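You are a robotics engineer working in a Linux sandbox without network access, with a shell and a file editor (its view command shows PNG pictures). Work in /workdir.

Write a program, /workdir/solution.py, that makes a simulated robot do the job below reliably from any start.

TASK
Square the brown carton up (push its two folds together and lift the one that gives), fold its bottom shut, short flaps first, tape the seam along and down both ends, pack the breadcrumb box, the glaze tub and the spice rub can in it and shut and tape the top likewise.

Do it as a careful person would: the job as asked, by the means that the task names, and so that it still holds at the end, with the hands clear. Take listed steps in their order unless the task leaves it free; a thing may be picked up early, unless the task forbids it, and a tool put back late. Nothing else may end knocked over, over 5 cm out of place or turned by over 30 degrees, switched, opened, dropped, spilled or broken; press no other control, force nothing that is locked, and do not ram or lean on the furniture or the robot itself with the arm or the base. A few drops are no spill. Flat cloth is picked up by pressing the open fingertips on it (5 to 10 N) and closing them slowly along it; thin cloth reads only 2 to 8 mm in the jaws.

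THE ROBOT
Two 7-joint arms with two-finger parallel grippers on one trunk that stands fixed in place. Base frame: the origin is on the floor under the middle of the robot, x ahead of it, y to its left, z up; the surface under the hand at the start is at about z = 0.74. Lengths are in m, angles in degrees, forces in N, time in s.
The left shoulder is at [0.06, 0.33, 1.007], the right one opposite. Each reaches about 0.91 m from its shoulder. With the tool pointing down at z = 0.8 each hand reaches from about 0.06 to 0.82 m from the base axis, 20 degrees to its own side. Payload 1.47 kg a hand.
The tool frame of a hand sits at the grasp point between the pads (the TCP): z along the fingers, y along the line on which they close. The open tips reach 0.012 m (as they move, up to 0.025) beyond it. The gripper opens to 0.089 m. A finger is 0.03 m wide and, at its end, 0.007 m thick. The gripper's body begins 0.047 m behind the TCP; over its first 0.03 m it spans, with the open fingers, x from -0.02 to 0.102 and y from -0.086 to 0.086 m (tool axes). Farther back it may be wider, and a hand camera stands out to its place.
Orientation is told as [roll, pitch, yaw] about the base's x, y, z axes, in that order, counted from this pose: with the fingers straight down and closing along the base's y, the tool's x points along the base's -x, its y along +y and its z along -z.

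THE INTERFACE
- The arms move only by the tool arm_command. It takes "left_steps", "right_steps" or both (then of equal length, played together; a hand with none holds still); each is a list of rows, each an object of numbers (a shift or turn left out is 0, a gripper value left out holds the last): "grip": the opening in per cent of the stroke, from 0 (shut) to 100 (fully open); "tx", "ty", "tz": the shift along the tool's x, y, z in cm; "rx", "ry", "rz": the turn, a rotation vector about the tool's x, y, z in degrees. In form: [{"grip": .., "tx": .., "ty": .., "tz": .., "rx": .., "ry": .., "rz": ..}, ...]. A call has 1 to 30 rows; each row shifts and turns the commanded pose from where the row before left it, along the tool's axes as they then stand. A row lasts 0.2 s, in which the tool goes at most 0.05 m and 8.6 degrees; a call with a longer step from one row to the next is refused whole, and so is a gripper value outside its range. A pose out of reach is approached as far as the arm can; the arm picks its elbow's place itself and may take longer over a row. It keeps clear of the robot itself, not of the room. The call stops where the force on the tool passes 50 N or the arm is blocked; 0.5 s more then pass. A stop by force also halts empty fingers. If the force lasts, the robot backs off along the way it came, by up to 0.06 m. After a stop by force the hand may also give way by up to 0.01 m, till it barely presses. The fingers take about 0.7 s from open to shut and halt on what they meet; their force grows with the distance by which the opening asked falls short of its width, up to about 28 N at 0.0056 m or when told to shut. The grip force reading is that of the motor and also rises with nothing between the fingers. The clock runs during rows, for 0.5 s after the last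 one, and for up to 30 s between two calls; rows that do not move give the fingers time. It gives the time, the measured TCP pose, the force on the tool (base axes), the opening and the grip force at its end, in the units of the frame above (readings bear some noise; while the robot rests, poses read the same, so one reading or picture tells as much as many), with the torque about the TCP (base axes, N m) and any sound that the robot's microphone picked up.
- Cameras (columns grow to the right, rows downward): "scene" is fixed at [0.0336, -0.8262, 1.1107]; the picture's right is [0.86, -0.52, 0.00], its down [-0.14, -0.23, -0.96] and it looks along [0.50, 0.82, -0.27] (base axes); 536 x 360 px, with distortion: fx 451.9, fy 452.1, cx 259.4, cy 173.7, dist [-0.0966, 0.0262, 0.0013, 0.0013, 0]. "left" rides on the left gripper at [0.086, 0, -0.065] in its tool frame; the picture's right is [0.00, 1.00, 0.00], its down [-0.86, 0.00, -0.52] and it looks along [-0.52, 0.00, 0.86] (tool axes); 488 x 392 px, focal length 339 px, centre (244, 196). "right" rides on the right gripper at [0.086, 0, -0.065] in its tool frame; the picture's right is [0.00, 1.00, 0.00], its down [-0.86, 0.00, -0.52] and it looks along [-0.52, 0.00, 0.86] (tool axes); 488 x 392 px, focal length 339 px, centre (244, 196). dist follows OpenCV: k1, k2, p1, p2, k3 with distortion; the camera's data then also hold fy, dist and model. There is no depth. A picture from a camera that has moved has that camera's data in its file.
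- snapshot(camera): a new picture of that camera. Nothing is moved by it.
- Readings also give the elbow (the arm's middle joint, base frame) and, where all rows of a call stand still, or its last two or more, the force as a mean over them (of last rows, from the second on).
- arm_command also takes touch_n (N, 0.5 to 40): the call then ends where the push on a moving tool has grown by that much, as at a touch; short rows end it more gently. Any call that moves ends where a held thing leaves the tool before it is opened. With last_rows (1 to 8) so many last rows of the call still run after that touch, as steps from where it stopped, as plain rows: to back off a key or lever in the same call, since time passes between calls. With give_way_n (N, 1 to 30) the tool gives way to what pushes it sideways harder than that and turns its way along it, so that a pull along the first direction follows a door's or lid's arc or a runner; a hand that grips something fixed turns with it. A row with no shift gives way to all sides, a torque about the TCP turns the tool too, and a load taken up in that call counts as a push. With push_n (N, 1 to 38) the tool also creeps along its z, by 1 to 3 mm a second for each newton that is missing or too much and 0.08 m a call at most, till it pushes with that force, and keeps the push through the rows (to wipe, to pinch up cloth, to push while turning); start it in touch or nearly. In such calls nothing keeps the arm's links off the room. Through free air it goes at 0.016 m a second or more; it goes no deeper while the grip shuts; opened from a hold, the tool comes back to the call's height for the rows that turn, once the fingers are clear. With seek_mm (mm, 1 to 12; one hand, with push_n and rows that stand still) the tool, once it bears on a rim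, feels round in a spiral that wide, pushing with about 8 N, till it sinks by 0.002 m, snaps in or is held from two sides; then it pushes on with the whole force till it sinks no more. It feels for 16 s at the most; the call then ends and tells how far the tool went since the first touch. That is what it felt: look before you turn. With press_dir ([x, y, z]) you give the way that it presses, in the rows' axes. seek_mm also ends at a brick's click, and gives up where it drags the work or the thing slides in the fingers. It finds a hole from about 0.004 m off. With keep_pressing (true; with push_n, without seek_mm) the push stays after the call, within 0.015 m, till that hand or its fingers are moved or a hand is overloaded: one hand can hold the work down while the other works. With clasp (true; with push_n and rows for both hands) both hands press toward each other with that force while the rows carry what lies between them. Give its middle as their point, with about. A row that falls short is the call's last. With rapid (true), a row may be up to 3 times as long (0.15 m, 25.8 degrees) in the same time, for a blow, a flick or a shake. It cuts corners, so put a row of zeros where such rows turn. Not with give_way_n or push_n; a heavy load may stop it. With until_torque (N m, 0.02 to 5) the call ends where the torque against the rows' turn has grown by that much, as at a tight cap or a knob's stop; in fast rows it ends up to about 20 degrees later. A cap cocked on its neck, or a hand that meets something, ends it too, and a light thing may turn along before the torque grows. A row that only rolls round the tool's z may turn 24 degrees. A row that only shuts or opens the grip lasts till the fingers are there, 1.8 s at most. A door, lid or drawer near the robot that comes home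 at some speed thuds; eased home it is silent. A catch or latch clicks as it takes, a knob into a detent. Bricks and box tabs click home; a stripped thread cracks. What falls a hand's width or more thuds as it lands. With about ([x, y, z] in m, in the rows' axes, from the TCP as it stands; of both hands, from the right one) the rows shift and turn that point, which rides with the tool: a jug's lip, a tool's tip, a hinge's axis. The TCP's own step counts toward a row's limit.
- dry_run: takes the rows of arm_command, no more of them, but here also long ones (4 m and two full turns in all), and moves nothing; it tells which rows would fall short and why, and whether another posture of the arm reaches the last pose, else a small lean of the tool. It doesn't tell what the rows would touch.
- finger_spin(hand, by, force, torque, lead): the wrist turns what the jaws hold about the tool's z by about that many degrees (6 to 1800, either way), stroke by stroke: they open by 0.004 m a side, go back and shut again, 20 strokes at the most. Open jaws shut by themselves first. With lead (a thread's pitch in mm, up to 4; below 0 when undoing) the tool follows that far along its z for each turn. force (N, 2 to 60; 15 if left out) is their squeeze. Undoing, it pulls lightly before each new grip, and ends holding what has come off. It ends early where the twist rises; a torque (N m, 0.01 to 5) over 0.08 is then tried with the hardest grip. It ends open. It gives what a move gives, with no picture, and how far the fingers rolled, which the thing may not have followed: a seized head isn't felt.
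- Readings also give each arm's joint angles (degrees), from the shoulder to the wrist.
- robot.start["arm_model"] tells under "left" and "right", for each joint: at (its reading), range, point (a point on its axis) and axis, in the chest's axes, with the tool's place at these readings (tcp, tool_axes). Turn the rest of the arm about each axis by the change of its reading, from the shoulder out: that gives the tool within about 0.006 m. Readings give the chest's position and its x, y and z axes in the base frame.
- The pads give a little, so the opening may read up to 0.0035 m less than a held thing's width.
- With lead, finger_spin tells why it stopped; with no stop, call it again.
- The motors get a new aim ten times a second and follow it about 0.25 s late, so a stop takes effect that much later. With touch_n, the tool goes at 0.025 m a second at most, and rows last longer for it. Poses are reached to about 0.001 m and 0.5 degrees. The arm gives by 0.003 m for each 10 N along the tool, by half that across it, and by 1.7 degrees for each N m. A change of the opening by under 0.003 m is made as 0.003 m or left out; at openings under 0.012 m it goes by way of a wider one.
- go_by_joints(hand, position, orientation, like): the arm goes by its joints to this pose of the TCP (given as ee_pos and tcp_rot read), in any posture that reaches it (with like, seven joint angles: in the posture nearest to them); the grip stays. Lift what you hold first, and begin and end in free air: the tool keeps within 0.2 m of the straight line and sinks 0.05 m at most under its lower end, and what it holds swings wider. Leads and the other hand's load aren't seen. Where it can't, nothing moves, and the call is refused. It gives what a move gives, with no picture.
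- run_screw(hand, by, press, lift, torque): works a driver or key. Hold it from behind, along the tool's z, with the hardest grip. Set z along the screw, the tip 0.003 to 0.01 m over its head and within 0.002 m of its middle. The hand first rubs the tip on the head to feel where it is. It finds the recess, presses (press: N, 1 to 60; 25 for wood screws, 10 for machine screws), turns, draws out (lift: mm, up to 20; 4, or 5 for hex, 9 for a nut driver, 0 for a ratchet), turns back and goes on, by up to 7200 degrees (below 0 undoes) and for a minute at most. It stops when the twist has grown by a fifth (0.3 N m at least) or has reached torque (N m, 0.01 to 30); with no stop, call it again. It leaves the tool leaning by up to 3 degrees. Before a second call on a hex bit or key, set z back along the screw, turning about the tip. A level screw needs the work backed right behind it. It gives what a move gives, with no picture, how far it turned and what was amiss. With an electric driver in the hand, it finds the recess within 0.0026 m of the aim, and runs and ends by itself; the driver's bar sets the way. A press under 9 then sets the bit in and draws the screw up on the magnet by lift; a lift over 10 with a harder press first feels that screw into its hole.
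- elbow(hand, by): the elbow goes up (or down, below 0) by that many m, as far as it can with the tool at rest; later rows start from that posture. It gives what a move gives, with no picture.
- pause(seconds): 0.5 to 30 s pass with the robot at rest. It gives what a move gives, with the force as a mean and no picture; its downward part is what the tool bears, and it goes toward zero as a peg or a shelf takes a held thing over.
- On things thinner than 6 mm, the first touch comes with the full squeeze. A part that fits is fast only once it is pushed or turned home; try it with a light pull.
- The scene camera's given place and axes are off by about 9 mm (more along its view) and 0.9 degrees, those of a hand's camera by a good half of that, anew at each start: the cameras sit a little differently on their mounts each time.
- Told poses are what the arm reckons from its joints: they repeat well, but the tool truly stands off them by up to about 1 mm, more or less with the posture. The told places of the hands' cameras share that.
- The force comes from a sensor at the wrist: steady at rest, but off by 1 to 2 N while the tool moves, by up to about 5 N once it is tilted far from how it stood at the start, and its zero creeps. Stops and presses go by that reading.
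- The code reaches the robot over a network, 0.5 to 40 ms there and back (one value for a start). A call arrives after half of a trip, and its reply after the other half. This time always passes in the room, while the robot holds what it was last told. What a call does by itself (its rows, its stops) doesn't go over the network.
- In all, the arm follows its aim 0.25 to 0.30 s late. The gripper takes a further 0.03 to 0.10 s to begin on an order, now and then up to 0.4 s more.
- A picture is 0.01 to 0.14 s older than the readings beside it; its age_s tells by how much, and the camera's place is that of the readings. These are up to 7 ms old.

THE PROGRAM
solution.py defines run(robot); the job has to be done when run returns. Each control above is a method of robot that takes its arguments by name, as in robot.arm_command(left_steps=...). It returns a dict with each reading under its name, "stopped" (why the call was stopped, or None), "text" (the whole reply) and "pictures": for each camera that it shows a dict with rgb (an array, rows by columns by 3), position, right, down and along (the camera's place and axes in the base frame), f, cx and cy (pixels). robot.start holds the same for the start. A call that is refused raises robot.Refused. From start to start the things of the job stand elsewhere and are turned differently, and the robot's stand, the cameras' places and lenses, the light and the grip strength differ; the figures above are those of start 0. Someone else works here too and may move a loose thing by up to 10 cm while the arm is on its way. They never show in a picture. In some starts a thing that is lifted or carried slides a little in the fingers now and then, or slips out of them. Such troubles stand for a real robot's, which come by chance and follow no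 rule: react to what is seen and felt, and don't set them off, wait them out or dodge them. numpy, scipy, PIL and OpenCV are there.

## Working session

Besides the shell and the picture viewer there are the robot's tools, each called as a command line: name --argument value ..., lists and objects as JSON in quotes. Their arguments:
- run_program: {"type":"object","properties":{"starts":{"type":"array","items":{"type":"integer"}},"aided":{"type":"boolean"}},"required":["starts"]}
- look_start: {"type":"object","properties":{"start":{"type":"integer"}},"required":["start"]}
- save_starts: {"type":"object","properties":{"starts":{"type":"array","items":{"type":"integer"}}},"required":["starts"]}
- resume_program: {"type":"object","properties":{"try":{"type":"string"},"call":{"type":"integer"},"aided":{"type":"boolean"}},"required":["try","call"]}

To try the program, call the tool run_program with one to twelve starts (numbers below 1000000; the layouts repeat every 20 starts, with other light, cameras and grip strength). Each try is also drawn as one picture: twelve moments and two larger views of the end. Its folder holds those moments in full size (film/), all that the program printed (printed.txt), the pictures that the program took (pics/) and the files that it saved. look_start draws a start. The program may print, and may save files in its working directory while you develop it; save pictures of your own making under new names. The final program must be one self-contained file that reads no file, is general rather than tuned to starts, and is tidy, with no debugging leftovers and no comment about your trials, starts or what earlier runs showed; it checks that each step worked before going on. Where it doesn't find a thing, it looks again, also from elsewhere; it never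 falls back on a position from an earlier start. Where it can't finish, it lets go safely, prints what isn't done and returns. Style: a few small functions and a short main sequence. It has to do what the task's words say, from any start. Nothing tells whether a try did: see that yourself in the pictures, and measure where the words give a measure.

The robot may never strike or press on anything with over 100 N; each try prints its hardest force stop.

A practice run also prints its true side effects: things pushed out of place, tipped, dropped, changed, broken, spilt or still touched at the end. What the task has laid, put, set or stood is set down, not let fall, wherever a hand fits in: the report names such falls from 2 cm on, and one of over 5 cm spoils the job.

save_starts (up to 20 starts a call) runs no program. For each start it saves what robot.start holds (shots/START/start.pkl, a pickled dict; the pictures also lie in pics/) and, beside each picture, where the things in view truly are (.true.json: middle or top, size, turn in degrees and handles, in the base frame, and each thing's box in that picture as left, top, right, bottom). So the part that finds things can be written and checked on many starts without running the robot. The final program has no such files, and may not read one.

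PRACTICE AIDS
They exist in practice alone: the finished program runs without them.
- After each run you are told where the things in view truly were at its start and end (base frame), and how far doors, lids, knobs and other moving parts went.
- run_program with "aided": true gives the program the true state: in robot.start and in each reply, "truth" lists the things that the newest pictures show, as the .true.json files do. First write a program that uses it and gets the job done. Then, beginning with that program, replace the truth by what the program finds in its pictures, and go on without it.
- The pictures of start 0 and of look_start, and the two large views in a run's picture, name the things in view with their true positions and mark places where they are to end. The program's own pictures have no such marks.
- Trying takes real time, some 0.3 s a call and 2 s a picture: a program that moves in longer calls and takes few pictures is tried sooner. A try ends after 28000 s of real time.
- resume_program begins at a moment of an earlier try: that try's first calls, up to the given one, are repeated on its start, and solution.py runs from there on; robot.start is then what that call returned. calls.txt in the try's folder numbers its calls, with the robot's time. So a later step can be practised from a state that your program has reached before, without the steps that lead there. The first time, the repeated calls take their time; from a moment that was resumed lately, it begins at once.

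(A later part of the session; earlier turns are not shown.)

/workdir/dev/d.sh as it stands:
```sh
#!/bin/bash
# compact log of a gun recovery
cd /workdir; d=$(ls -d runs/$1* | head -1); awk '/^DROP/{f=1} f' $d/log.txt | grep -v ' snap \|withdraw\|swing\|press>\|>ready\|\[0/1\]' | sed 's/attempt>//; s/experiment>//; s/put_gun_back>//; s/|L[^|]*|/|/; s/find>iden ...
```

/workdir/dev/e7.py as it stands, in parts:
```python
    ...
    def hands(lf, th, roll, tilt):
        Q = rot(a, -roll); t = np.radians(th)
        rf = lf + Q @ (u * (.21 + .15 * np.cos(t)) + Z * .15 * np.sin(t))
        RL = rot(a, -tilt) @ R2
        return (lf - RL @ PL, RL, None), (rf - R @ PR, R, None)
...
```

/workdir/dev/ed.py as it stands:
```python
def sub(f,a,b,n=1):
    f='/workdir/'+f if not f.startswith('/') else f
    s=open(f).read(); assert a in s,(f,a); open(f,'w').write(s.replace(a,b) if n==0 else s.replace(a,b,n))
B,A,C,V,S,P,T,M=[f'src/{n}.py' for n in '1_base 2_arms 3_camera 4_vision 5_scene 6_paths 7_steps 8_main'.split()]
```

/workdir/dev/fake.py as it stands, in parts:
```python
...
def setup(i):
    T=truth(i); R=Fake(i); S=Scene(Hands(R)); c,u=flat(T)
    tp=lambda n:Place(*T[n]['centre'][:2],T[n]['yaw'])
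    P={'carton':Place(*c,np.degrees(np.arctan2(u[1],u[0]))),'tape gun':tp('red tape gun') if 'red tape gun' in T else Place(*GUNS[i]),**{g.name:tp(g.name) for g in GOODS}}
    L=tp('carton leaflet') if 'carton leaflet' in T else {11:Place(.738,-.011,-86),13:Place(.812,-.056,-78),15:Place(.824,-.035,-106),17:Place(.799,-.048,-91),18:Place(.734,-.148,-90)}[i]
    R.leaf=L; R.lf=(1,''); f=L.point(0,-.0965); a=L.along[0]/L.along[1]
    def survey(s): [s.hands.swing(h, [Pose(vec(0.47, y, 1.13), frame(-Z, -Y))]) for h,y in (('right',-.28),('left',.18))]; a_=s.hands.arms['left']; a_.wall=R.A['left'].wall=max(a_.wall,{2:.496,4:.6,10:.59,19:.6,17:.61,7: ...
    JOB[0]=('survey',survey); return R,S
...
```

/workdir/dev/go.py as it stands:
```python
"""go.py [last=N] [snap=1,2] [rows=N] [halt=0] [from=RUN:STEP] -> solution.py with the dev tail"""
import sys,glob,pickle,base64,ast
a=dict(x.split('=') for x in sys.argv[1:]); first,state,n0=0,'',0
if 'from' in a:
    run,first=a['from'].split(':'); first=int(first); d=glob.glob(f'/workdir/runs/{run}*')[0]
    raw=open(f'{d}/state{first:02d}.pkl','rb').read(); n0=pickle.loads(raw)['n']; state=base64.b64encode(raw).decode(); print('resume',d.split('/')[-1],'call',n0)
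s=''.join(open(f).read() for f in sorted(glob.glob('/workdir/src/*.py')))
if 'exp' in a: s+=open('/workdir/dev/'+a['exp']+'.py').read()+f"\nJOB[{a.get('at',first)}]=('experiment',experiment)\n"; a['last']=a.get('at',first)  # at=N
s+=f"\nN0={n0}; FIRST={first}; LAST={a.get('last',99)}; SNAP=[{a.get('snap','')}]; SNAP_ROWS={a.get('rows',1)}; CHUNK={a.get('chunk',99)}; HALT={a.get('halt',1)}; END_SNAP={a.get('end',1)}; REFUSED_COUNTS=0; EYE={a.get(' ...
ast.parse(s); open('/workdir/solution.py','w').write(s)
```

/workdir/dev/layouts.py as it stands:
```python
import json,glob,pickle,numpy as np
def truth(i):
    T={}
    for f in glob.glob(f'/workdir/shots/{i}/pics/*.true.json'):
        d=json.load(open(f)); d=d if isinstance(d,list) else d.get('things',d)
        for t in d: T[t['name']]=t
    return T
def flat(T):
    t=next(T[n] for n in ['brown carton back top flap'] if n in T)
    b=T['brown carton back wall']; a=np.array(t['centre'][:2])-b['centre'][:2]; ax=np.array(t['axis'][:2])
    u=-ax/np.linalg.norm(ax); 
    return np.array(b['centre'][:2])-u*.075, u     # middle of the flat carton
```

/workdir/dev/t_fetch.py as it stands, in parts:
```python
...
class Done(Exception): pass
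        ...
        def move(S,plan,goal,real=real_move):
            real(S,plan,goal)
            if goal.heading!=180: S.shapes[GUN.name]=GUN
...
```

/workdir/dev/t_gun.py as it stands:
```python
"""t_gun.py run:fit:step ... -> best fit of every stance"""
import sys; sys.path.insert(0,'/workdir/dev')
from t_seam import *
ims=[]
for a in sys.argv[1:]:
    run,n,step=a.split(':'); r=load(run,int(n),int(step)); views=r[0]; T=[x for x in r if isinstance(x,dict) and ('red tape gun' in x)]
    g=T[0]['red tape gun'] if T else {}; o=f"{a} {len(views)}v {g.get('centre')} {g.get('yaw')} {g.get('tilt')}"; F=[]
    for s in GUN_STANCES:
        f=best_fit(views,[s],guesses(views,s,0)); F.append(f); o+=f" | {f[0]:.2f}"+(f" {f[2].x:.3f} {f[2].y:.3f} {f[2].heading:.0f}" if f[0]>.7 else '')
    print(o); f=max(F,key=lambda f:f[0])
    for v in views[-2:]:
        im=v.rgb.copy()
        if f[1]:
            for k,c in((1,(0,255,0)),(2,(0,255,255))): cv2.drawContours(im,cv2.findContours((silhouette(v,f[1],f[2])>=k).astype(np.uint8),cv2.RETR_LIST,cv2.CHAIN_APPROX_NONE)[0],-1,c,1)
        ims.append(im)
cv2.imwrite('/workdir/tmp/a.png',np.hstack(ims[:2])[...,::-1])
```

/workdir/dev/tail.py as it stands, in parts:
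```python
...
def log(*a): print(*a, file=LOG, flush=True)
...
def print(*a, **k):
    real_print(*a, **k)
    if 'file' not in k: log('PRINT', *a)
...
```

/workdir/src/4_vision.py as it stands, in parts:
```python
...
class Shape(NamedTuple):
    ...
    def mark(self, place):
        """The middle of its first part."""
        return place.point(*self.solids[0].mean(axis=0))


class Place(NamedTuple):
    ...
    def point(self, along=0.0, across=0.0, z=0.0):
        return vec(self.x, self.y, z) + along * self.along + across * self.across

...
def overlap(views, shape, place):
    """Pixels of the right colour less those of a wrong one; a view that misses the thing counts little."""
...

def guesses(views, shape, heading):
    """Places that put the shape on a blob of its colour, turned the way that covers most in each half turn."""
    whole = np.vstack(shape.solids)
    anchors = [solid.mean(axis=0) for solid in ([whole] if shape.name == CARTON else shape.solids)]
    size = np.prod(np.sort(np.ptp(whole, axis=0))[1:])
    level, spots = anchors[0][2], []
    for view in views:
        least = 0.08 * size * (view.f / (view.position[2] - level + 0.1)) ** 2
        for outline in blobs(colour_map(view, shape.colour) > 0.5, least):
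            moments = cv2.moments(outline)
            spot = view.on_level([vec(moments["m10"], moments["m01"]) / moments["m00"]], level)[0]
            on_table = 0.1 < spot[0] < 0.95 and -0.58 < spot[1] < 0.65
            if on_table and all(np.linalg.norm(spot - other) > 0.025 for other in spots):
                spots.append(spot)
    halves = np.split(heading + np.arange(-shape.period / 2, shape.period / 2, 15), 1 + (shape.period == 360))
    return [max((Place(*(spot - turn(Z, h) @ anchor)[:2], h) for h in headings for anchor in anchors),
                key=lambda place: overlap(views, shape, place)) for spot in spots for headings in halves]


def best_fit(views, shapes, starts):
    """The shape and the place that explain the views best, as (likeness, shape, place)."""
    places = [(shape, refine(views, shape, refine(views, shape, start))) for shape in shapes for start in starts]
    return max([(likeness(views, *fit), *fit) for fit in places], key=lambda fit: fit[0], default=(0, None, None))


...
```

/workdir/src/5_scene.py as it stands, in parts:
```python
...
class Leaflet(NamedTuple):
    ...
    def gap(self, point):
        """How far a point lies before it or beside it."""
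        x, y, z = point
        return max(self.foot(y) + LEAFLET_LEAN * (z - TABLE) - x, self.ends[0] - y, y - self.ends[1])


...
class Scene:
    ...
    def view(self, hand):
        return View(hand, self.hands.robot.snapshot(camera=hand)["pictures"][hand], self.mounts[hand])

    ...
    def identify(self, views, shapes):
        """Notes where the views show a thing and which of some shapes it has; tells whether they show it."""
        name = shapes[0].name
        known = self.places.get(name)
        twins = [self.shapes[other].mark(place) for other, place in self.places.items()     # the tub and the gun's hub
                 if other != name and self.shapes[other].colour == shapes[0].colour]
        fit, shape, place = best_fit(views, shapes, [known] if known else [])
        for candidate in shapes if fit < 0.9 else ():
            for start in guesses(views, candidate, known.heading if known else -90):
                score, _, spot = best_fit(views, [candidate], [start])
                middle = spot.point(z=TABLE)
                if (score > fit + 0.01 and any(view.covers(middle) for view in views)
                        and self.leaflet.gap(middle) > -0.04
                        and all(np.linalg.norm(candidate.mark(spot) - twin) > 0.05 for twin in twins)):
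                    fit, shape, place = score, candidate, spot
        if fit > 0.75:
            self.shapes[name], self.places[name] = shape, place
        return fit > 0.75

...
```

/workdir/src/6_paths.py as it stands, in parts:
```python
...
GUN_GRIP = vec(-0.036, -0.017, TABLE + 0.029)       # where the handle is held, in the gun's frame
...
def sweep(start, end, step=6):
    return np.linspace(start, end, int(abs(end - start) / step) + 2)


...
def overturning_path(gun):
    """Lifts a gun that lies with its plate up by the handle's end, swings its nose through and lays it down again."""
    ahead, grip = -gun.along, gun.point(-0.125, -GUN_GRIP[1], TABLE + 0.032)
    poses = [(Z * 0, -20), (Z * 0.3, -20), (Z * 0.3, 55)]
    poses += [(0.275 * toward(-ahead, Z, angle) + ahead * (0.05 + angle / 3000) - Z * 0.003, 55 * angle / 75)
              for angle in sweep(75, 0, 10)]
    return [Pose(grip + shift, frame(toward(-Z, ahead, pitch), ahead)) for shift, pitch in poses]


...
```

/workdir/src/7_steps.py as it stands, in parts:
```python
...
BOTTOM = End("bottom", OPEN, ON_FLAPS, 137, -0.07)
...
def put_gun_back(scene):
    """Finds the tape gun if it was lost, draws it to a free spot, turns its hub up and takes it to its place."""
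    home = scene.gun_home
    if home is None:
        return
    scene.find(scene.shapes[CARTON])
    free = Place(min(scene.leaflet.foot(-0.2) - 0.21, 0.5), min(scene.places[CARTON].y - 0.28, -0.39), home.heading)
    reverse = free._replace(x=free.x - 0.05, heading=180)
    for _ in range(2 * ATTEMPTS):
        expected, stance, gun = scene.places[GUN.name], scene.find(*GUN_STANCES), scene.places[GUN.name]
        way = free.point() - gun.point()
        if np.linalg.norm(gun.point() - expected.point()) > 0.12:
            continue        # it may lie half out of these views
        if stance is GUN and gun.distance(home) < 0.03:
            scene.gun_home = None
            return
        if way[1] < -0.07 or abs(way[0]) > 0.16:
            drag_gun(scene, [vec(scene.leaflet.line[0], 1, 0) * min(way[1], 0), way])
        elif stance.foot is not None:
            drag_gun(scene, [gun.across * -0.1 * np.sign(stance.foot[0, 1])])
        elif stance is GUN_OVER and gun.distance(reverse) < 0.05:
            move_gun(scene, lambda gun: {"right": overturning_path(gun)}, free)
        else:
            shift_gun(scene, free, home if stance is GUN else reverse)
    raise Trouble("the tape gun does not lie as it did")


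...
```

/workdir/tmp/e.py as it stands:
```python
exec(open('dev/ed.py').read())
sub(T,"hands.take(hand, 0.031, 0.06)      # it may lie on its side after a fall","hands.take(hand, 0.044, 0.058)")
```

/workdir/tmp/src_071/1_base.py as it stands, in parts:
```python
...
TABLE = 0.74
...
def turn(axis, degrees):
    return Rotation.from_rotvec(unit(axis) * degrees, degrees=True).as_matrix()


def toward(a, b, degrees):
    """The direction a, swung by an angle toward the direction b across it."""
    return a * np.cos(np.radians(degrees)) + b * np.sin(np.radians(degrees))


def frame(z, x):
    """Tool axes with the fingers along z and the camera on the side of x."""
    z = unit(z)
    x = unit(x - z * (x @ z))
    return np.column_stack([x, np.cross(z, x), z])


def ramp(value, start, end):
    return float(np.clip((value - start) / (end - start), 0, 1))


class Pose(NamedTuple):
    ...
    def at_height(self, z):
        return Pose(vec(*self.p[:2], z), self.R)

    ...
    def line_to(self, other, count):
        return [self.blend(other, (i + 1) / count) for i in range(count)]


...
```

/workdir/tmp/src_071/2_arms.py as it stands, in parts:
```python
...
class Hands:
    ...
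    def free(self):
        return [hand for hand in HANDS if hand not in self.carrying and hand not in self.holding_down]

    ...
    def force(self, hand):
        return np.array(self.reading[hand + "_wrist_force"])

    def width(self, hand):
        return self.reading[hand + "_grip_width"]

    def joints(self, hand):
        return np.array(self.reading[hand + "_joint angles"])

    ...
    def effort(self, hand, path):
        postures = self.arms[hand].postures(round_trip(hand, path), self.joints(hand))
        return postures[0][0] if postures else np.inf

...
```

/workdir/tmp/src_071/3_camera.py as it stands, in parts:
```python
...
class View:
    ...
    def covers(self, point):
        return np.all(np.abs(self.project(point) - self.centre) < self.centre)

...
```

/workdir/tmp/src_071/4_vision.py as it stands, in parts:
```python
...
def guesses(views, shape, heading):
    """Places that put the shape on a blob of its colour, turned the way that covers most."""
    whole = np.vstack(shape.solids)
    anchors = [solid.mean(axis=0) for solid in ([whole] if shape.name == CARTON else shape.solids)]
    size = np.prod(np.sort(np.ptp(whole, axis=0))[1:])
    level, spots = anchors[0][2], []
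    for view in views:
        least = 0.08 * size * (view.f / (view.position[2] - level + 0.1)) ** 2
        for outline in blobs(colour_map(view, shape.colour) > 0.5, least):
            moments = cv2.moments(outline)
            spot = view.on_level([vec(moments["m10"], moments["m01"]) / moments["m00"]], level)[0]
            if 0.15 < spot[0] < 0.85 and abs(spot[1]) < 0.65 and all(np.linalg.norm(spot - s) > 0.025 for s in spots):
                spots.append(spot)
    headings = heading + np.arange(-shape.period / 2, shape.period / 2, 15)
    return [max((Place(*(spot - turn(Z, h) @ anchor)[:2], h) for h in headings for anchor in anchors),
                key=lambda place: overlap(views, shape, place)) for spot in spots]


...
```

resume_program --try "074_start3" --call 142 --aided true

```text
start 3: the program ran to its end; ended at 438 s after 108 calls; force stops 0; side effects: none; picture: runs/078_start3/film.png
truly, at the start (base frame, m): brown carton middle [0.42, -0.078, 0.742], turned -77.0 degrees; breadcrumb box middle [0.414, 0.238, 0.76], turned -94.0 degrees; brown carton inside top [0.377, -0.088, 0.818], turned -77.0 degrees; glaze tub middle [0.397, 0.092, 0.761], turned -76.0 degrees; spice rub can middle [0.599, 0.102, 0.758], turned -159.0 degrees; brown carton back top flap middle [0.541, -0.203, 0.751], turned to 0.0 degrees (shut 90.0, open 0.0); brown carton right top flap middle [0.544, -0.234, 0.744], turned to -0.0 degrees (shut 90.0, open 0.0); carton leaflet middle [0.799, -0.118, 0.873], turned -82.0 degrees; brown carton back wall middle [0.455, -0.224, 0.751], turned to 178.0 degrees (shut 90.0, open 0.0); brown carton right wall middle [0.462, -0.253, 0.744], turned to 2.0 degrees (shut 90.0, open 0.0); red tape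 gun middle [0.51, -0.461, 0.769], turned -8.0 degrees; brown carton front top flap middle [0.507, -0.057, 0.742], turned to 0.0 degrees (shut 90.0, open 0.0); brown carton right bottom flap middle [0.379, -0.272, 0.744], turned to -0.0 degrees (shut 90.0, open 0.0); brown carton back bottom flap middle [0.368, -0.244, 0.751], turned to 0.0 degrees (shut 90.0, open 0.0); brown carton left top flap middle [0.496, -0.029, 0.748], turned to 0.0 degrees (shut 90.0, open 0.0); brown carton left wall middle [0.414, -0.048, 0.748], turned to 2.0 degrees (shut 90.0, open 0.0)
truly, at the end (base frame, m): brown carton middle [0.48, -0.036, 0.866], turned -171.0 degrees; breadcrumb box middle [0.414, 0.238, 0.76], turned -94.0 degrees; glaze tub middle [0.397, 0.092, 0.761], turned -76.0 degrees; brown carton front bottom flap middle [0.484, -0.066, 0.94], turned to 53.0 degrees (shut 90.0, open 0.0); brown carton back bottom flap middle [0.492, -0.161, 0.943], turned to 46.7 degrees (shut 90.0, open 0.0); brown carton right bottom flap middle [0.42, -0.124, 0.914], turned to 88.6 degrees (shut 90.0, open 0.0); brown carton left bottom flap middle [0.556, -0.1, 0.914], turned to 88.8 degrees (shut 90.0, open 0.0); brown carton back wall middle [0.496, -0.189, 0.866], turned to 92.5 degrees (shut 90.0, open 0.0); brown carton right wall middle [0.382, -0.128, 0.866], turned to 87.5 degrees (shut 90.0, open 0.0); red tape gun middle [0.509, -0.457, 0.769], turned -6.0 degrees; brown carton back top flap middle [0.496, -0.188, 0.778], turned to 0.5 degrees (shut 90.0, open 0.0); brown carton front top flap middle [0.48, -0.036, 0.778], turned to 0.7 degrees (shut 90.0, open 0.0)
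truly, parts that move: brown carton back top flap turns from 90 (shut) to 0 (open) degrees: 0 at the start, 0 to 2.7 on the way, 0.5 at the end; brown carton right top flap turns from 90 (shut) to 0 (open) degrees: -0 at the start, -0 to -0 on the way, -0 at the end; brown carton back wall turns from 90 (shut) to 0 (open) degrees: 178 at the start, 45 to 178 on the way, 92.5 at the end; brown carton right wall turns from 90 (shut) to 0 (open) degrees: 2 at the start, 2 to 135 on the way, 87.5 at the end; brown carton front top flap turns from 90 (shut) to 0 (open) degrees: 0 at the start, -1.4 to 1.1 on the way, 0.7 at the end; brown carton right bottom flap turns from 90 (shut) to 0 (open) degrees: -0 at the start, -0 to 132.5 on the way, 88.6 at the end; brown carton back bottom flap turns from 90 (shut) to 0 (open) degrees: 0 at the start, -2.1 to 84.9 on the way, 46.7 at the end; brown carton left top flap turns from 90 (shut) to 0 (open) degrees: 0 at the start, 0 to 0 on the way, 0 at the end
```

```bash
cd /workdir; dev/d.sh 078
```

```text
DROP lies [0.635, -0.311, 0.801] -134.0 90 t=243 home [ 0.51  -0.457 -5.535]  mid=[ 0.488 -0.113  0.866] yaw=-171.0 tilt=9
   FIT#2  tape gun[2/7] 0.01 [ 0.518 -0.495 11.939] (2 views 0.4s) TRUE [0.635, -0.311, 0.801] yaw=-134.0 tilt=90
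   FIT#25  tape gun[4/7] 0.90 [   0.606   -0.333 -137.169] (2 views 0.4s) TRUE [0.635, -0.311, 0.801] yaw=-134.0 tilt=90
152 279.6 drag_gun right=8 touch_n=5 |R [0.604 -0.335 0.9 ] F[0.1 -0.2 0.4] w0.0
168 292.9 drag_gun right=13 push_n=5 press_dir=[0.0, 0.0, 1.0] |R [0.537 -0.263 0.863] F[0. 0. 0.1] w0.0
   FIT#50  tape gun[0/7] 0.74 [   0.575   -0.26  -129.422] (2 views 0.5s) TRUE [0.575, -0.261, 0.769] yaw=-130.0 tilt=0
   FIT#107  tape gun[3/7] 0.39 [  0.422  -0.007 -74.681] (2 views 0.4s) TRUE 
   FIT#136 find><genexpr>>identify tape gun[3/7] 0.39 [  0.431  -0.019 -72.32 ] (6 views 1.0s) TRUE [0.575, -0.261, 0.769] yaw=-130.0 tilt=0
   FIT#197 find><genexpr>>identify tape gun[2/7] 0.32 [  0.428  -0.029 -73.682] (3 views 0.5s) TRUE [0.575, -0.261, 0.769] yaw=-130.0 tilt=0
   FIT#224 find><genexpr>>identify tape gun[3/7] 0.62 [  0.431  -0.02  -72.414] (3 views 0.6s) TRUE [0.575, -0.261, 0.769] yaw=-130.0 tilt=0
   FIT#269  tape gun[0/7] 0.80 [   0.575   -0.26  -129.335] (2 views 0.4s) TRUE [0.575, -0.261, 0.769] yaw=-130.0 tilt=0
205 378.8 drag_gun right=10 touch_n=5 |R [0.551 -0.288 0.845] F[0. -0.1 0.4] w0.0
218 393.1 drag_gun right=29 push_n=10 press_dir=[0.0, 0.0, 1.0] |R [0.481 -0.421 0.823] F[3.8 -0.2 10.9] w0.0
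   FIT#326  tape gun[0/7] 0.95 [   0.501   -0.393 -126.953] (2 views 0.4s) TRUE [0.502, -0.393, 0.769] yaw=-127.0 tilt=0
228 417.2 shift_gun>move_gun right=14 touch_n=5 |R [0.529 -0.326 0.769] F[-0.1 -0.1 0.5] w49.1
230 418.4 shift_gun>move_gun>take>shift right=1 |R [0.529 -0.325 0.769] F[0.2 -0.5 0.9] w22.0 GRIP27.1
231 427.7 shift_gun>move_gun right=23 touch_n=15 |R [0.438 -0.468 0.769] F[-0.7 0.7 0.6] w21.6
232 428.6 shift_gun>move_gun>release>shift right=1 |R [0.438 -0.468 0.769] F[-0.1 0.1 0.5] w44.0
   FIT#329  tape gun[0/7] 0.97 [ 0.509 -0.455 -4.387] (2 views 0.4s) TRUE [0.509, -0.457, 0.769] yaw=-6.0 tilt=0
DROP OK [0.509, -0.457, 0.769] -6.0 0 t=437 home [ 0.51  -0.457 -5.535]  mid=[ 0.488 -0.113  0.866] yaw=-171.0 tilt=9
```

```bash
cd /workdir; awk '/FIT#50 /{f=1} /FIT#108 /{exit} f' runs/078_start3/log.txt | grep FIT | awk '$5>=0.70' | cut -c1-150 | sed 's/experiment>put_gun_back>//'; cat > /tmp/t.py <<'E'
import sys; sys.argv=sys.argv[:1]; __name__='x'; exec(open('/workdir/dev/fake.py').read())
R,S=setup(7); arm=S.hands.arms['right']; now=S.hands.joints('right')
def path(gun,p1,x0):
    ahead, grip = -gun.along, gun.point(-0.125, -GUN_GRIP[1], TABLE + 0.032)
    poses = [(Z * 0, -20), (Z * 0.29, -20), (Z * 0.29+ahead*x0, p1)]
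    poses += [(0.295 * toward(-ahead, Z, angle) + ahead * (x0+0.05 + angle / 3000) - Z * 0.027, p1 * ramp(angle,5,75)) for angle in sweep(75, 5, 10)]
    return [Pose(grip + shift, frame(toward(-Z, ahead, pitch), ahead)) for shift, pitch in poses]
for x in (.32,.34):
  for y in (-.39,-.43):
    for h in (180,195,165):
      o=''
      for p1,x0 in ((55,0),(55,.03),(48,.0),(48,.03)):
        P=path(Place(x,y,h),p1,x0); P=[P[0].at_height(BOTTOM.clear)]+P
        o+=' | %.0f'%S.hands.effort('right',P)+'('+','.join('%.0f'%S.hands.effort('right',[P[0],P[i],P[0]]) for i in (3,-1))+')'
      print(x,y,h,o,flush=True)
E
timeout 280 python3 /tmp/t.py
```

```text
   FIT#50 find>identify tape gun[0/7] 0.74 [   0.575   -0.26  -129.422] from [   0.536   -0.262 -135.457] (2 views 0.5s) TRUE 
   FIT#51 find>identify tape gun[0/1] 0.76 [   0.553   -0.333 -290.852] from [   0.556   -0.329 -285.457] (2 views 0.0s) TRUE 
   FIT#52 find>identify tape gun[0/1] 0.74 [   0.575   -0.26  -129.652] from [   0.577   -0.26  -135.457] (2 views 0.0s) TRUE 
   FIT#53 find>identify tape gun[0/1] 0.77 [   0.418    0.12  -150.012] from [   0.432    0.109 -150.457] (2 views 0.0s) TRUE 
   FIT#54 find>identify tape gun[0/1] 0.77 [   0.41     0.126 -134.789] from [   0.424    0.115 -135.457] (2 views 0.0s) TRUE 
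   FIT#56 find>identify tape gun[0/1] 0.74 [   0.575   -0.261 -129.33 ] from [   0.559   -0.267 -135.457] (2 views 0.0s) TRUE 
   FIT#67 find>identify tape gun[0/1] 0.75 [   0.364    0.249 -257.931] from [   0.368    0.207 -255.457] (2 views 0.1s) TRUE 
   FIT#68 find>identify tape gun[0/1] 0.90 [  0.419   0.013 -76.15 ] from [  0.427  -0.028 -75.457] (2 views 0.1s) TRUE [0.575
   FIT#77 find>identify tape gun[0/1] 0.73 [   0.384    0.254 -265.833] from [   0.4      0.213 -270.457] (2 views 0.1s) TRUE 
   FIT#78 find>identify tape gun[0/1] 0.91 [  0.413   0.001 -80.903] from [  0.433  -0.035 -75.457] (2 views 0.0s) TRUE [0.575
   FIT#85 find>identify tape gun[0/1] 0.76 [   0.368    0.249 -257.686] from [   0.373    0.205 -255.457] (2 views 0.0s) TRUE 
   FIT#86 find>identify tape gun[0/1] 0.91 [  0.415  -0.003 -82.209] from [  0.439  -0.042 -75.457] (2 views 0.1s) TRUE [0.575
   FIT#93 find>identify tape gun[0/1] 0.82 [   0.377    0.235 -257.942] from [   0.382    0.191 -255.457] (2 views 0.0s) TRUE 
   FIT#94 find>identify tape gun[0/1] 0.91 [  0.423   0.002 -79.642] from [  0.444  -0.039 -75.457] (2 views 0.1s) TRUE [0.575
   FIT#101 find>identify tape gun[0/1] 0.85 [   0.371    0.201 -249.365] from [   0.369    0.155 -240.457] (2 views 0.1s) TRUE
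   FIT#102 find>identify tape gun[0/1] 0.89 [  0.439   0.024 -63.143] from [  0.468  -0.015 -60.457] (2 views 0.1s) TRUE [0.57
0.32 -0.39 180  | inf(2,inf) | inf(1,13) | inf(0,inf) | 16(1,13)
0.32 -0.39 195  | 17(1,14) | 12(1,9) | 16(0,14) | 11(0,9)
0.32 -0.39 165  | inf(1,inf) | inf(1,inf) | inf(1,inf) | inf(1,inf)
0.32 -0.43 180  | inf(1,14) | 12(1,8) | 17(0,14) | 11(1,8)
0.32 -0.43 195  | 10(0,8) | 7(0,5) | 9(0,8) | 7(0,5)
0.32 -0.43 165  | inf(1,inf) | 16(1,11) | inf(0,inf) | 14(1,11)
0.34 -0.39 180  | inf(2,15) | 12(2,9) | inf(1,15) | 11(1,9)
0.34 -0.39 195  | 12(1,10) | 8(0,6) | 12(0,10) | 8(0,6)
0.34 -0.39 165  | inf(2,inf) | 15(2,11) | inf(0,inf) | 14(1,11)
0.34 -0.43 180  | 13(1,10) | 8(1,6) | 13(1,10) | 7(1,6)
0.34 -0.43 195  | 7(0,6) | 5(0,3) | 7(0,6) | 4(0,3)
0.34 -0.43 165  | inf(3,15) | 11(3,8) | inf(1,15) | 10(1,8)
```

```bash
cd /workdir; python3 - <<'E'
exec(open('dev/ed.py').read())
sub(P,'''    poses = [(Z * 0, -20), (Z * 0.3, -20), (Z * 0.3, 55)]
    poses += [(0.275 * toward(-ahead, Z, angle) + ahead * (0.05 + angle / 3000) - Z * 0.003, 55 * angle / 75)
              for angle in sweep(75, 0, 10)]
''','''    poses = [(Z * 0, -20), (Z * 0.29, -20), (Z * 0.29, 55)]
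    for angle in sweep(75, 5, 10):      # round the nose, which is dragged a little lest it jams
        arc = 0.295 * toward(-ahead, Z, angle) + ahead * (0.05 + angle / 3000) - Z * 0.027
        poses.append((arc + Z * 0.006 * ramp(angle, 5, 45), 55 * ramp(angle, 5, 75)))
''')
sub(T,"free._replace(x=free.x - 0.05, heading=180)","Place(free.x - 0.05, free.y - 0.03, 200)")
sub(V,'''def guesses(views, shape, heading):
    """Places that put the shape on a blob of its colour, turned the way that covers most in each half turn."""''','''def guesses(views, shape, heading, possible):
    """Places that put the shape on a blob of its colour, turned the possible way that covers most."""''')
sub(V,'''    halves = np.split(heading + np.arange(-shape.period / 2, shape.period / 2, 15), 1 + (shape.period == 360))
    return [max((Place(*(spot - turn(Z, h) @ anchor)[:2], h) for h in headings for anchor in anchors),
                key=lambda place: overlap(views, shape, place)) for spot in spots for headings in halves]
''','''    headings = heading + np.arange(-shape.period / 2, shape.period / 2, 15)
    return [max((Place(*(spot - turn(Z, h) @ anchor)[:2], h) for h in headings for anchor in anchors),
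                key=lambda place: (possible(shape, place), overlap(views, shape, place))) for spot in spots]
''')
s=open(S).read(); a=s.index('        name = shapes[0].name\n        known'); b=s.index('        if fit > 0.75:')
s=s[:a]+'''        def possible(shape, place):
            middle, size = place.point(z=TABLE), np.ptp(shape.solids[0][:, 0])
            return (any(view.covers(middle) for view in views) and self.leaflet.gap(middle) > -0.04
                    and all(np.linalg.norm(shape.mark(place) - twin) > 0.01 + 0.75 * size for twin in twins))

        name = shapes[0].name
        known = self.places.get(name)
        twins = [self.shapes[other].mark(place) for other, place in self.places.items()     # the tub and the tape gun
                 if other != name and self.shapes[other].colour == shapes[0].colour]
        fit, shape, place = best_fit(views, shapes, [known] if known else [])
        for candidate in shapes if fit < 0.9 else ():
            for start in guesses(views, candidate, known.heading if known else -90, possible):
                score, _, spot = best_fit(views, [candidate], [start])
                if score > fit + 0.01 and possible(candidate, spot):
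                    fit, shape, place = score, candidate, spot
'''+s[b:]
open(S,'w').write(s)
sub('dev/t_gun.py','guesses(views,s,0)','guesses(views,s,0,lambda *a:True)')
E
grep -n "guesses" dev/*.py | cut -c1-100; sed -n 1,40p dev/t_survey.py | cut -c1-220
python3 dev/go.py from=074_start0:6 exp=x5 halt=0 shows=0 end=0; (python3 dev/t_fetch.py > tmp/fetch.txt 2>&1 &)
```

```text
dev/fit_test.py:12:        t0=time.time(); g=guesses(V,sh,hd); q,_,p=best_fit(V,[sh],g)
dev/t_gun.py:9:        f=best_fit(views,[s],guesses(views,s,0,lambda *a:True)); F.append(f); o+=f" |

import pickle
from PIL import Image
def eye_pose(eye, target, up):
    along = unit(target - eye); down = -unit(up - along * (up @ along))
    mount = np.column_stack([Y, unit(vec(-0.8566, 0, -0.516)), unit(vec(-0.516, 0, 0.8566))])
    return tool_at(eye, np.column_stack([np.cross(down, along), down, along]) @ mount.T, vec(0.086, 0, -0.065))
SURVEY = {"left": [((0.45, 0.12, 1.25), (0.62, -0.05), -80), ((0.42, 0.16, 1.25), (0.46, 0.14), 0), ((0.45, 0.22, 1.2), (0.58, -0.08), 60)],
          "right": [((0.45, -0.26, 1.25), (0.62, -0.15), 80), ((0.42, -0.30, 1.25), (0.46, -0.28), 0), ((0.45, -0.36, 1.2), (0.58, -0.1), -60)]}
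def run(robot):
    H = Hands(robot); out = [(h, robot.start['pictures'][h]) for h in HANDS]; T = {t['name']: t for t in robot.start['truth']}
    def snap(h):
        r = robot.snapshot(camera=h); out.append((h, r['pictures'][h])); T.update({t['name']: t for t in r['truth']})
        poses.append(H.pose(h))
    poses = [H.pose(h) for h in HANDS]
    H.withdraw()
    for h in HANDS:
        for eye, target, up in SURVEY[h]:
            P = eye_pose(vec(*eye), vec(*target, TABLE), toward(X, Y, up))
            H.swing(h, [P]); print(h, P.p.round(3), H.joints(h), H.reading['t']); snap(h)
        H.withdraw()
    pickle.dump((out, [tuple(p) for p in poses], T), open('survey.pkl', 'wb'))
    if abs(T['brown carton']['centre'][0] - .43) < .002 and abs(T['brown carton']['yaw'] + 90) < .5:
        out.clear(); poses.clear()
        H.swing('right', [Pose(vec(.45, -.25, 1.1), frame(-Z, Y))])
        H.swing('left', [eye_pose(vec(.45, .03, 1.25), vec(.45, -.25, 1.13), Z)])
        for g in (0, 62, 100):
            H.grip('right', g); snap('left'); poses.append(H.pose('right')); print(H.width('right'))
        pickle.dump((out, [tuple(p) for p in poses]), open('profile.pkl', 'wb'))
resume 074_start0 call 133
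```

resume_program --try "074_start0" --call 144 --aided true

```text
start 0: the program ran to its end; ended at 516 s after 118 calls; force stops 0; side effects: none; picture: runs/079_start0/film.png
truly, at the start (base frame, m): brown carton middle [0.364, -0.026, 0.742], turned -80.0 degrees; breadcrumb box middle [0.248, 0.148, 0.76], turned 167.0 degrees; brown carton inside top [0.32, -0.034, 0.818], turned -80.0 degrees; glaze tub middle [0.482, 0.167, 0.761], turned 135.0 degrees; spice rub can middle [0.387, 0.211, 0.758], turned 71.0 degrees; brown carton back top flap middle [0.477, -0.159, 0.751], turned to 0.0 degrees (shut 90.0, open 0.0); brown carton back wall middle [0.389, -0.174, 0.751], turned to 178.0 degrees (shut 90.0, open 0.0); brown carton right top flap middle [0.478, -0.189, 0.744], turned to -0.0 degrees (shut 90.0, open 0.0); brown carton right wall middle [0.395, -0.204, 0.744], turned to 2.0 degrees (shut 90.0, open 0.0); brown carton left top flap middle [0.443, 0.018, 0.748], turned to 0.0 degrees (shut 90.0, open 0.0); brown carton front top flap middle [0.452, -0.011, 0.742], turned to 0.0 degrees (shut 90.0, open 0.0); brown carton back bottom flap middle [0.302, -0.189, 0.751], turned to 0.0 degrees (shut 90.0, open 0.0); brown carton left wall middle [0.359, 0.004, 0.748], turned to 2.0 degrees (shut 90.0, open 0.0); brown carton right bottom flap middle [0.311, -0.218, 0.744], turned to -0.0 degrees (shut 90.0, open 0.0); carton leaflet middle [0.703, -0.194, 0.873], turned -90.0 degrees; brown carton front bottom flap middle [0.277, -0.041, 0.742], turned to 0.0 degrees (shut 90.0, open 0.0)
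truly, at the end (base frame, m): brown carton middle [0.369, -0.007, 0.866], turned -159.0 degrees; breadcrumb box middle [0.248, 0.148, 0.76], turned 167.0 degrees; brown carton inside top [0.396, -0.078, 0.911], turned -159.0 degrees; brown carton front bottom flap middle [0.38, -0.035, 0.94], turned to 53.0 degrees (shut 90.0, open 0.0); brown carton left bottom flap middle [0.457, -0.054, 0.914], turned to 88.8 degrees (shut 90.0, open 0.0); brown carton back bottom flap middle [0.407, -0.127, 0.944], turned to 46.3 degrees (shut 90.0, open 0.0); brown carton right bottom flap middle [0.329, -0.105, 0.914], turned to 88.6 degrees (shut 90.0, open 0.0); brown carton back wall middle [0.417, -0.153, 0.866], turned to 92.6 degrees (shut 90.0, open 0.0); brown carton right wall middle [0.293, -0.117, 0.866], turned to 87.4 degrees (shut 90.0, open 0.0); red tape gun middle [0.405, -0.452, 0.769], turned 36.0 degrees; brown carton back top flap middle [0.417, -0.152, 0.778], turned to 0.6 degrees (shut 90.0, open 0.0)
truly, parts that move: brown carton back top flap turns from 90 (shut) to 0 (open) degrees: 0 at the start, 0 to 0.6 on the way, 0.6 at the end; brown carton back wall turns from 90 (shut) to 0 (open) degrees: 178 at the start, 92.6 to 178 on the way, 92.6 at the end; brown carton right top flap turns from 90 (shut) to 0 (open) degrees: -0 at the start, -0 to -0 on the way, -0 at the end; brown carton right wall turns from 90 (shut) to 0 (open) degrees: 2 at the start, 2 to 87.4 on the way, 87.4 at the end; brown carton left top flap turns from 90 (shut) to 0 (open) degrees: 0 at the start, 0 to 0 on the way, 0 at the end; brown carton front top flap turns from 90 (shut) to 0 (open) degrees: 0 at the start, 0 to 0.6 on the way, 0.6 at the end; brown carton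 back bottom flap turns from 90 (shut) to 0 (open) degrees: 0 at the start, 0 to 46.3 on the way, 46.3 at the end; brown carton left wall turns from 90 (shut) to 0 (open) degrees: 2 at the start, 2 to 87.4 on the way, 87.4 at the end
```

```bash
cd /workdir; dev/d.sh 079; grep -o "[^|]*FAIL[^|]*" tmp/fetch.txt; wc -l tmp/fetch.txt
```

```text
DROP lies [0.537, -0.35, 0.767] -57.0 176 t=267 home [ 0.405 -0.454 36.765]  mid=[ 0.393 -0.08   0.866] yaw=-159.0 tilt=9
135 267.9 let_go right=3 |R [0.422 -0.477 1.031] F[0.1 0.2 0.1] w88.9
   FIT#2  tape gun[3/7] 0.00 [ 0.4   -0.448 42.073] (2 views 0.3s) TRUE [0.537, -0.35, 0.767] yaw=-57.0 tilt=176
   FIT#18  tape gun[1/7] 0.90 [  0.537  -0.351 -56.374] (2 views 0.4s) TRUE [0.537, -0.35, 0.767] yaw=-57.0 tilt=176
157 315.1 shift_gun>move_gun right=14 touch_n=5 |R [0.513 -0.282 0.769] F[-0.2 0.1 0.2] w48.8
168 336.9 shift_gun>move_gun right=14 touch_n=5 |R [0.511 -0.282 0.768] F[-0.1 0.3 0.4] w48.8
170 338.1 shift_gun>move_gun>take>shift right=1 |R [0.511 -0.282 0.769] F[0. 0.2 0.3] w22.0 GRIP27.4
171 352.1 shift_gun>move_gun right=25 touch_n=15 |R [0.411 -0.412 0.769] F[0.4 0.8 0.3] w22.0
172 353.5 shift_gun>move_gun>release>shift right=1 |R [0.411 -0.412 0.769] F[0.1 0.2 0.4] w44.4
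   FIT#41  tape gun[1/7] 0.93 [  0.338  -0.422 201.138] (2 views 0.4s) TRUE [0.338, -0.421, 0.767] yaw=-160.0 tilt=176
183 379.8 move_gun right=14 touch_n=5 |R [0.46 -0.395 0.772] F[-0.1 0.3 0.4] w48.4
185 381.0 move_gun>take>shift right=1 |R [0.46 -0.395 0.772] F[0.1 0.5 0.4] w22.0 GRIP27.3
186 398.1 move_gun right=30 touch_n=15 |R [0.415 -0.411 1.02 ] F[0.  0.3 -3.7] w22.0
187 401.1 move_gun right=21 touch_n=15 |R [0.373 -0.429 1.005] F[-0.2 0.2 -3.8] w22.0 STOP row 4 (right hand): the force on the tool changed by as much as was asked; the 
188 402.1 move_gun>release>shift right=1 |R [0.373 -0.429 1.006] F[-0.2 0.1 0.4] w44.4
   FIT#44  tape gun[3/7] 0.88 [ 0.339 -0.484  0.394] (2 views 0.4s) TRUE [0.29, -0.48, 0.784] yaw=4.0 tilt=90
199 424.2 drag_gun right=8 touch_n=5 |R [0.339 -0.484 0.899] F[0. 0.2 0.5] w0.0
211 446.0 drag_gun right=8 touch_n=5 |R [0.337 -0.483 0.9 ] F[0. 0.4 0.5] w0.0
228 460.8 drag_gun right=13 push_n=5 press_dir=[0.0, 0.0, 1.0] |R [0.339 -0.583 0.862] F[0.1 0.4 0.4] w0.0
   FIT#70  tape gun[0/7] 0.97 [  0.285  -0.558 -19.986] (2 views 0.5s) TRUE [0.285, -0.56, 0.769] yaw=-22.0 tilt=0
239 490.1 shift_gun>move_gun right=14 touch_n=5 |R [0.211 -0.549 0.771] F[-0.2 0.4 0.6] w48.4
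241 491.3 shift_gun>move_gun>take>shift right=1 |R [0.211 -0.549 0.771] F[-0.8 0.7 0.4] w22.0 GRIP27.9
242 505.3 shift_gun>move_gun right=23 touch_n=15 |R [0.357 -0.509 0.77 ] F[0.6 1.7 1.6] w22.0
243 506.3 shift_gun>move_gun>release>shift right=1 |R [0.357 -0.509 0.769] F[0.1 0.5 0.6] w45.1
   FIT#73  tape gun[0/7] 0.94 [ 0.404 -0.451 37.686] (2 views 0.4s) TRUE [0.405, -0.452, 0.769] yaw=36.0 tilt=0
DROP OK [0.405, -0.452, 0.769] 36.0 0 t=516 home [ 0.405 -0.454 36.765]  mid=[ 0.393 -0.08   0.866] yaw=-159.0 tilt=9
6 tmp/fetch.txt
```

```bash
cd /workdir; grep -n "" runs/079_start0/calls.txt | grep -E " 381\.0| 398\.1" ; cat > dev/x6.py <<'E'

def experiment(scene):
    hands = scene.hands
    def truth(tag):
        hands.robot.snapshot(camera="scene"); g = TRUTH.get('red tape gun') or {}
        log('DROP', tag, g.get('centre'), g.get('yaw'), g.get('tilt'), hands.force('right'), np.array(hands.reading['right_wrist_torque']), hands.pose('right').p, hands.width('right'))
    path = overturning_path(Place(0.338, -0.422, 201.1))
    hands.move({'right': path[1:3]}, step=0.02); truth('top')
    for k, pose in enumerate(path[3:]):
        for q in hands.aim['right'].line_to(pose, 3 if 0 < k < 4 else 1):
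            hands.move({'right': [q]}, step=0.01); truth(k)
E
python3 dev/go.py from=074_start0:6 exp=x6 halt=0 shows=0 end=0
```

```text
196:196 381.0 s arm_command
197:197 398.1 s arm_command
resume 074_start0 call 133
```

resume_program --try "079_start0" --call 196 --aided true

```text
start 0: the program ran to its end; ended at 515 s after 164 calls; force stops 4, the hardest at 50 N; side effects: kit gun is still touched; picture: runs/080_start0/film.png
truly, at the start (base frame, m): brown carton middle [0.364, -0.026, 0.742], turned -80.0 degrees; breadcrumb box middle [0.248, 0.148, 0.76], turned 167.0 degrees; brown carton inside top [0.32, -0.034, 0.818], turned -80.0 degrees; glaze tub middle [0.482, 0.167, 0.761], turned 135.0 degrees; spice rub can middle [0.387, 0.211, 0.758], turned 71.0 degrees; brown carton back top flap middle [0.477, -0.159, 0.751], turned to 0.0 degrees (shut 90.0, open 0.0); brown carton back wall middle [0.389, -0.174, 0.751], turned to 178.0 degrees (shut 90.0, open 0.0); brown carton right top flap middle [0.478, -0.189, 0.744], turned to -0.0 degrees (shut 90.0, open 0.0); brown carton right wall middle [0.395, -0.204, 0.744], turned to 2.0 degrees (shut 90.0, open 0.0); brown carton left top flap middle [0.443, 0.018, 0.748], turned to 0.0 degrees (shut 90.0, open 0.0); brown carton front top flap middle [0.452, -0.011, 0.742], turned to 0.0 degrees (shut 90.0, open 0.0); brown carton back bottom flap middle [0.302, -0.189, 0.751], turned to 0.0 degrees (shut 90.0, open 0.0); brown carton left wall middle [0.359, 0.004, 0.748], turned to 2.0 degrees (shut 90.0, open 0.0); brown carton right bottom flap middle [0.311, -0.218, 0.744], turned to -0.0 degrees (shut 90.0, open 0.0); carton leaflet middle [0.703, -0.194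, 0.873], turned -90.0 degrees; brown carton front bottom flap middle [0.277, -0.041, 0.742], turned to 0.0 degrees (shut 90.0, open 0.0)
truly, at the end (base frame, m): breadcrumb box middle [0.248, 0.148, 0.76], turned 167.0 degrees; spice rub can middle [0.387, 0.211, 0.758], turned 71.0 degrees; red tape gun middle [0.359, -0.416, 0.773], turned 21.0 degrees; brown carton right top flap middle [0.293, -0.117, 0.782], turned to -0.0 degrees (shut 90.0, open 0.0); brown carton back top flap middle [0.417, -0.152, 0.778], turned to 0.6 degrees (shut 90.0, open 0.0); brown carton right wall middle [0.293, -0.117, 0.866], turned to 87.4 degrees (shut 90.0, open 0.0); brown carton back wall middle [0.417, -0.153, 0.866], turned to 92.6 degrees (shut 90.0, open 0.0)
truly, parts that move: brown carton back top flap turns from 90 (shut) to 0 (open) degrees: 0 at the start, 0 to 0.6 on the way, 0.6 at the end; brown carton back wall turns from 90 (shut) to 0 (open) degrees: 178 at the start, 92.6 to 178 on the way, 92.6 at the end; brown carton right top flap turns from 90 (shut) to 0 (open) degrees: -0 at the start, -0 to -0 on the way, -0 at the end; brown carton right wall turns from 90 (shut) to 0 (open) degrees: 2 at the start, 2 to 87.4 on the way, 87.4 at the end; brown carton left top flap turns from 90 (shut) to 0 (open) degrees: 0 at the start, 0 to 0 on the way, 0 at the end; brown carton front top flap turns from 90 (shut) to 0 (open) degrees: 0 at the start, 0 to 0 on the way, 0 at the end; brown carton back bottom flap turns from 90 (shut) to 0 (open) degrees: 0 at the start, 0 to 46.3 on the way, 46.3 at the end; brown carton left wall turns from 90 (shut) to 0 (open) degrees: 2 at the start, 2 to 2 on the way, 2 at the end
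Trying to experiment: the arm was stopped: stopped in row 5 (right hand): the force on the tool passed its limit at 50 N (the readings are from after the stop); the commanded pose is now the measured one.
Trying to experiment: the arm was stopped: stopped in row 5 (right hand): the force on the tool passed its limit at 50 N (the readings are from after the stop); the commanded pose is now the measured one.
Trying to experiment: the arm was stopped: stopped in row 5 (right hand): the force on the tool passed its limit at 50 N (the readings are from after the stop); the commanded pose is now the measured one.
Trying to experiment: the arm was stopped: stopped in row 5 (right hand): the force on the tool passed its limit at 50 N (the readings are from after the stop); the commanded pose is now the measured one.
```

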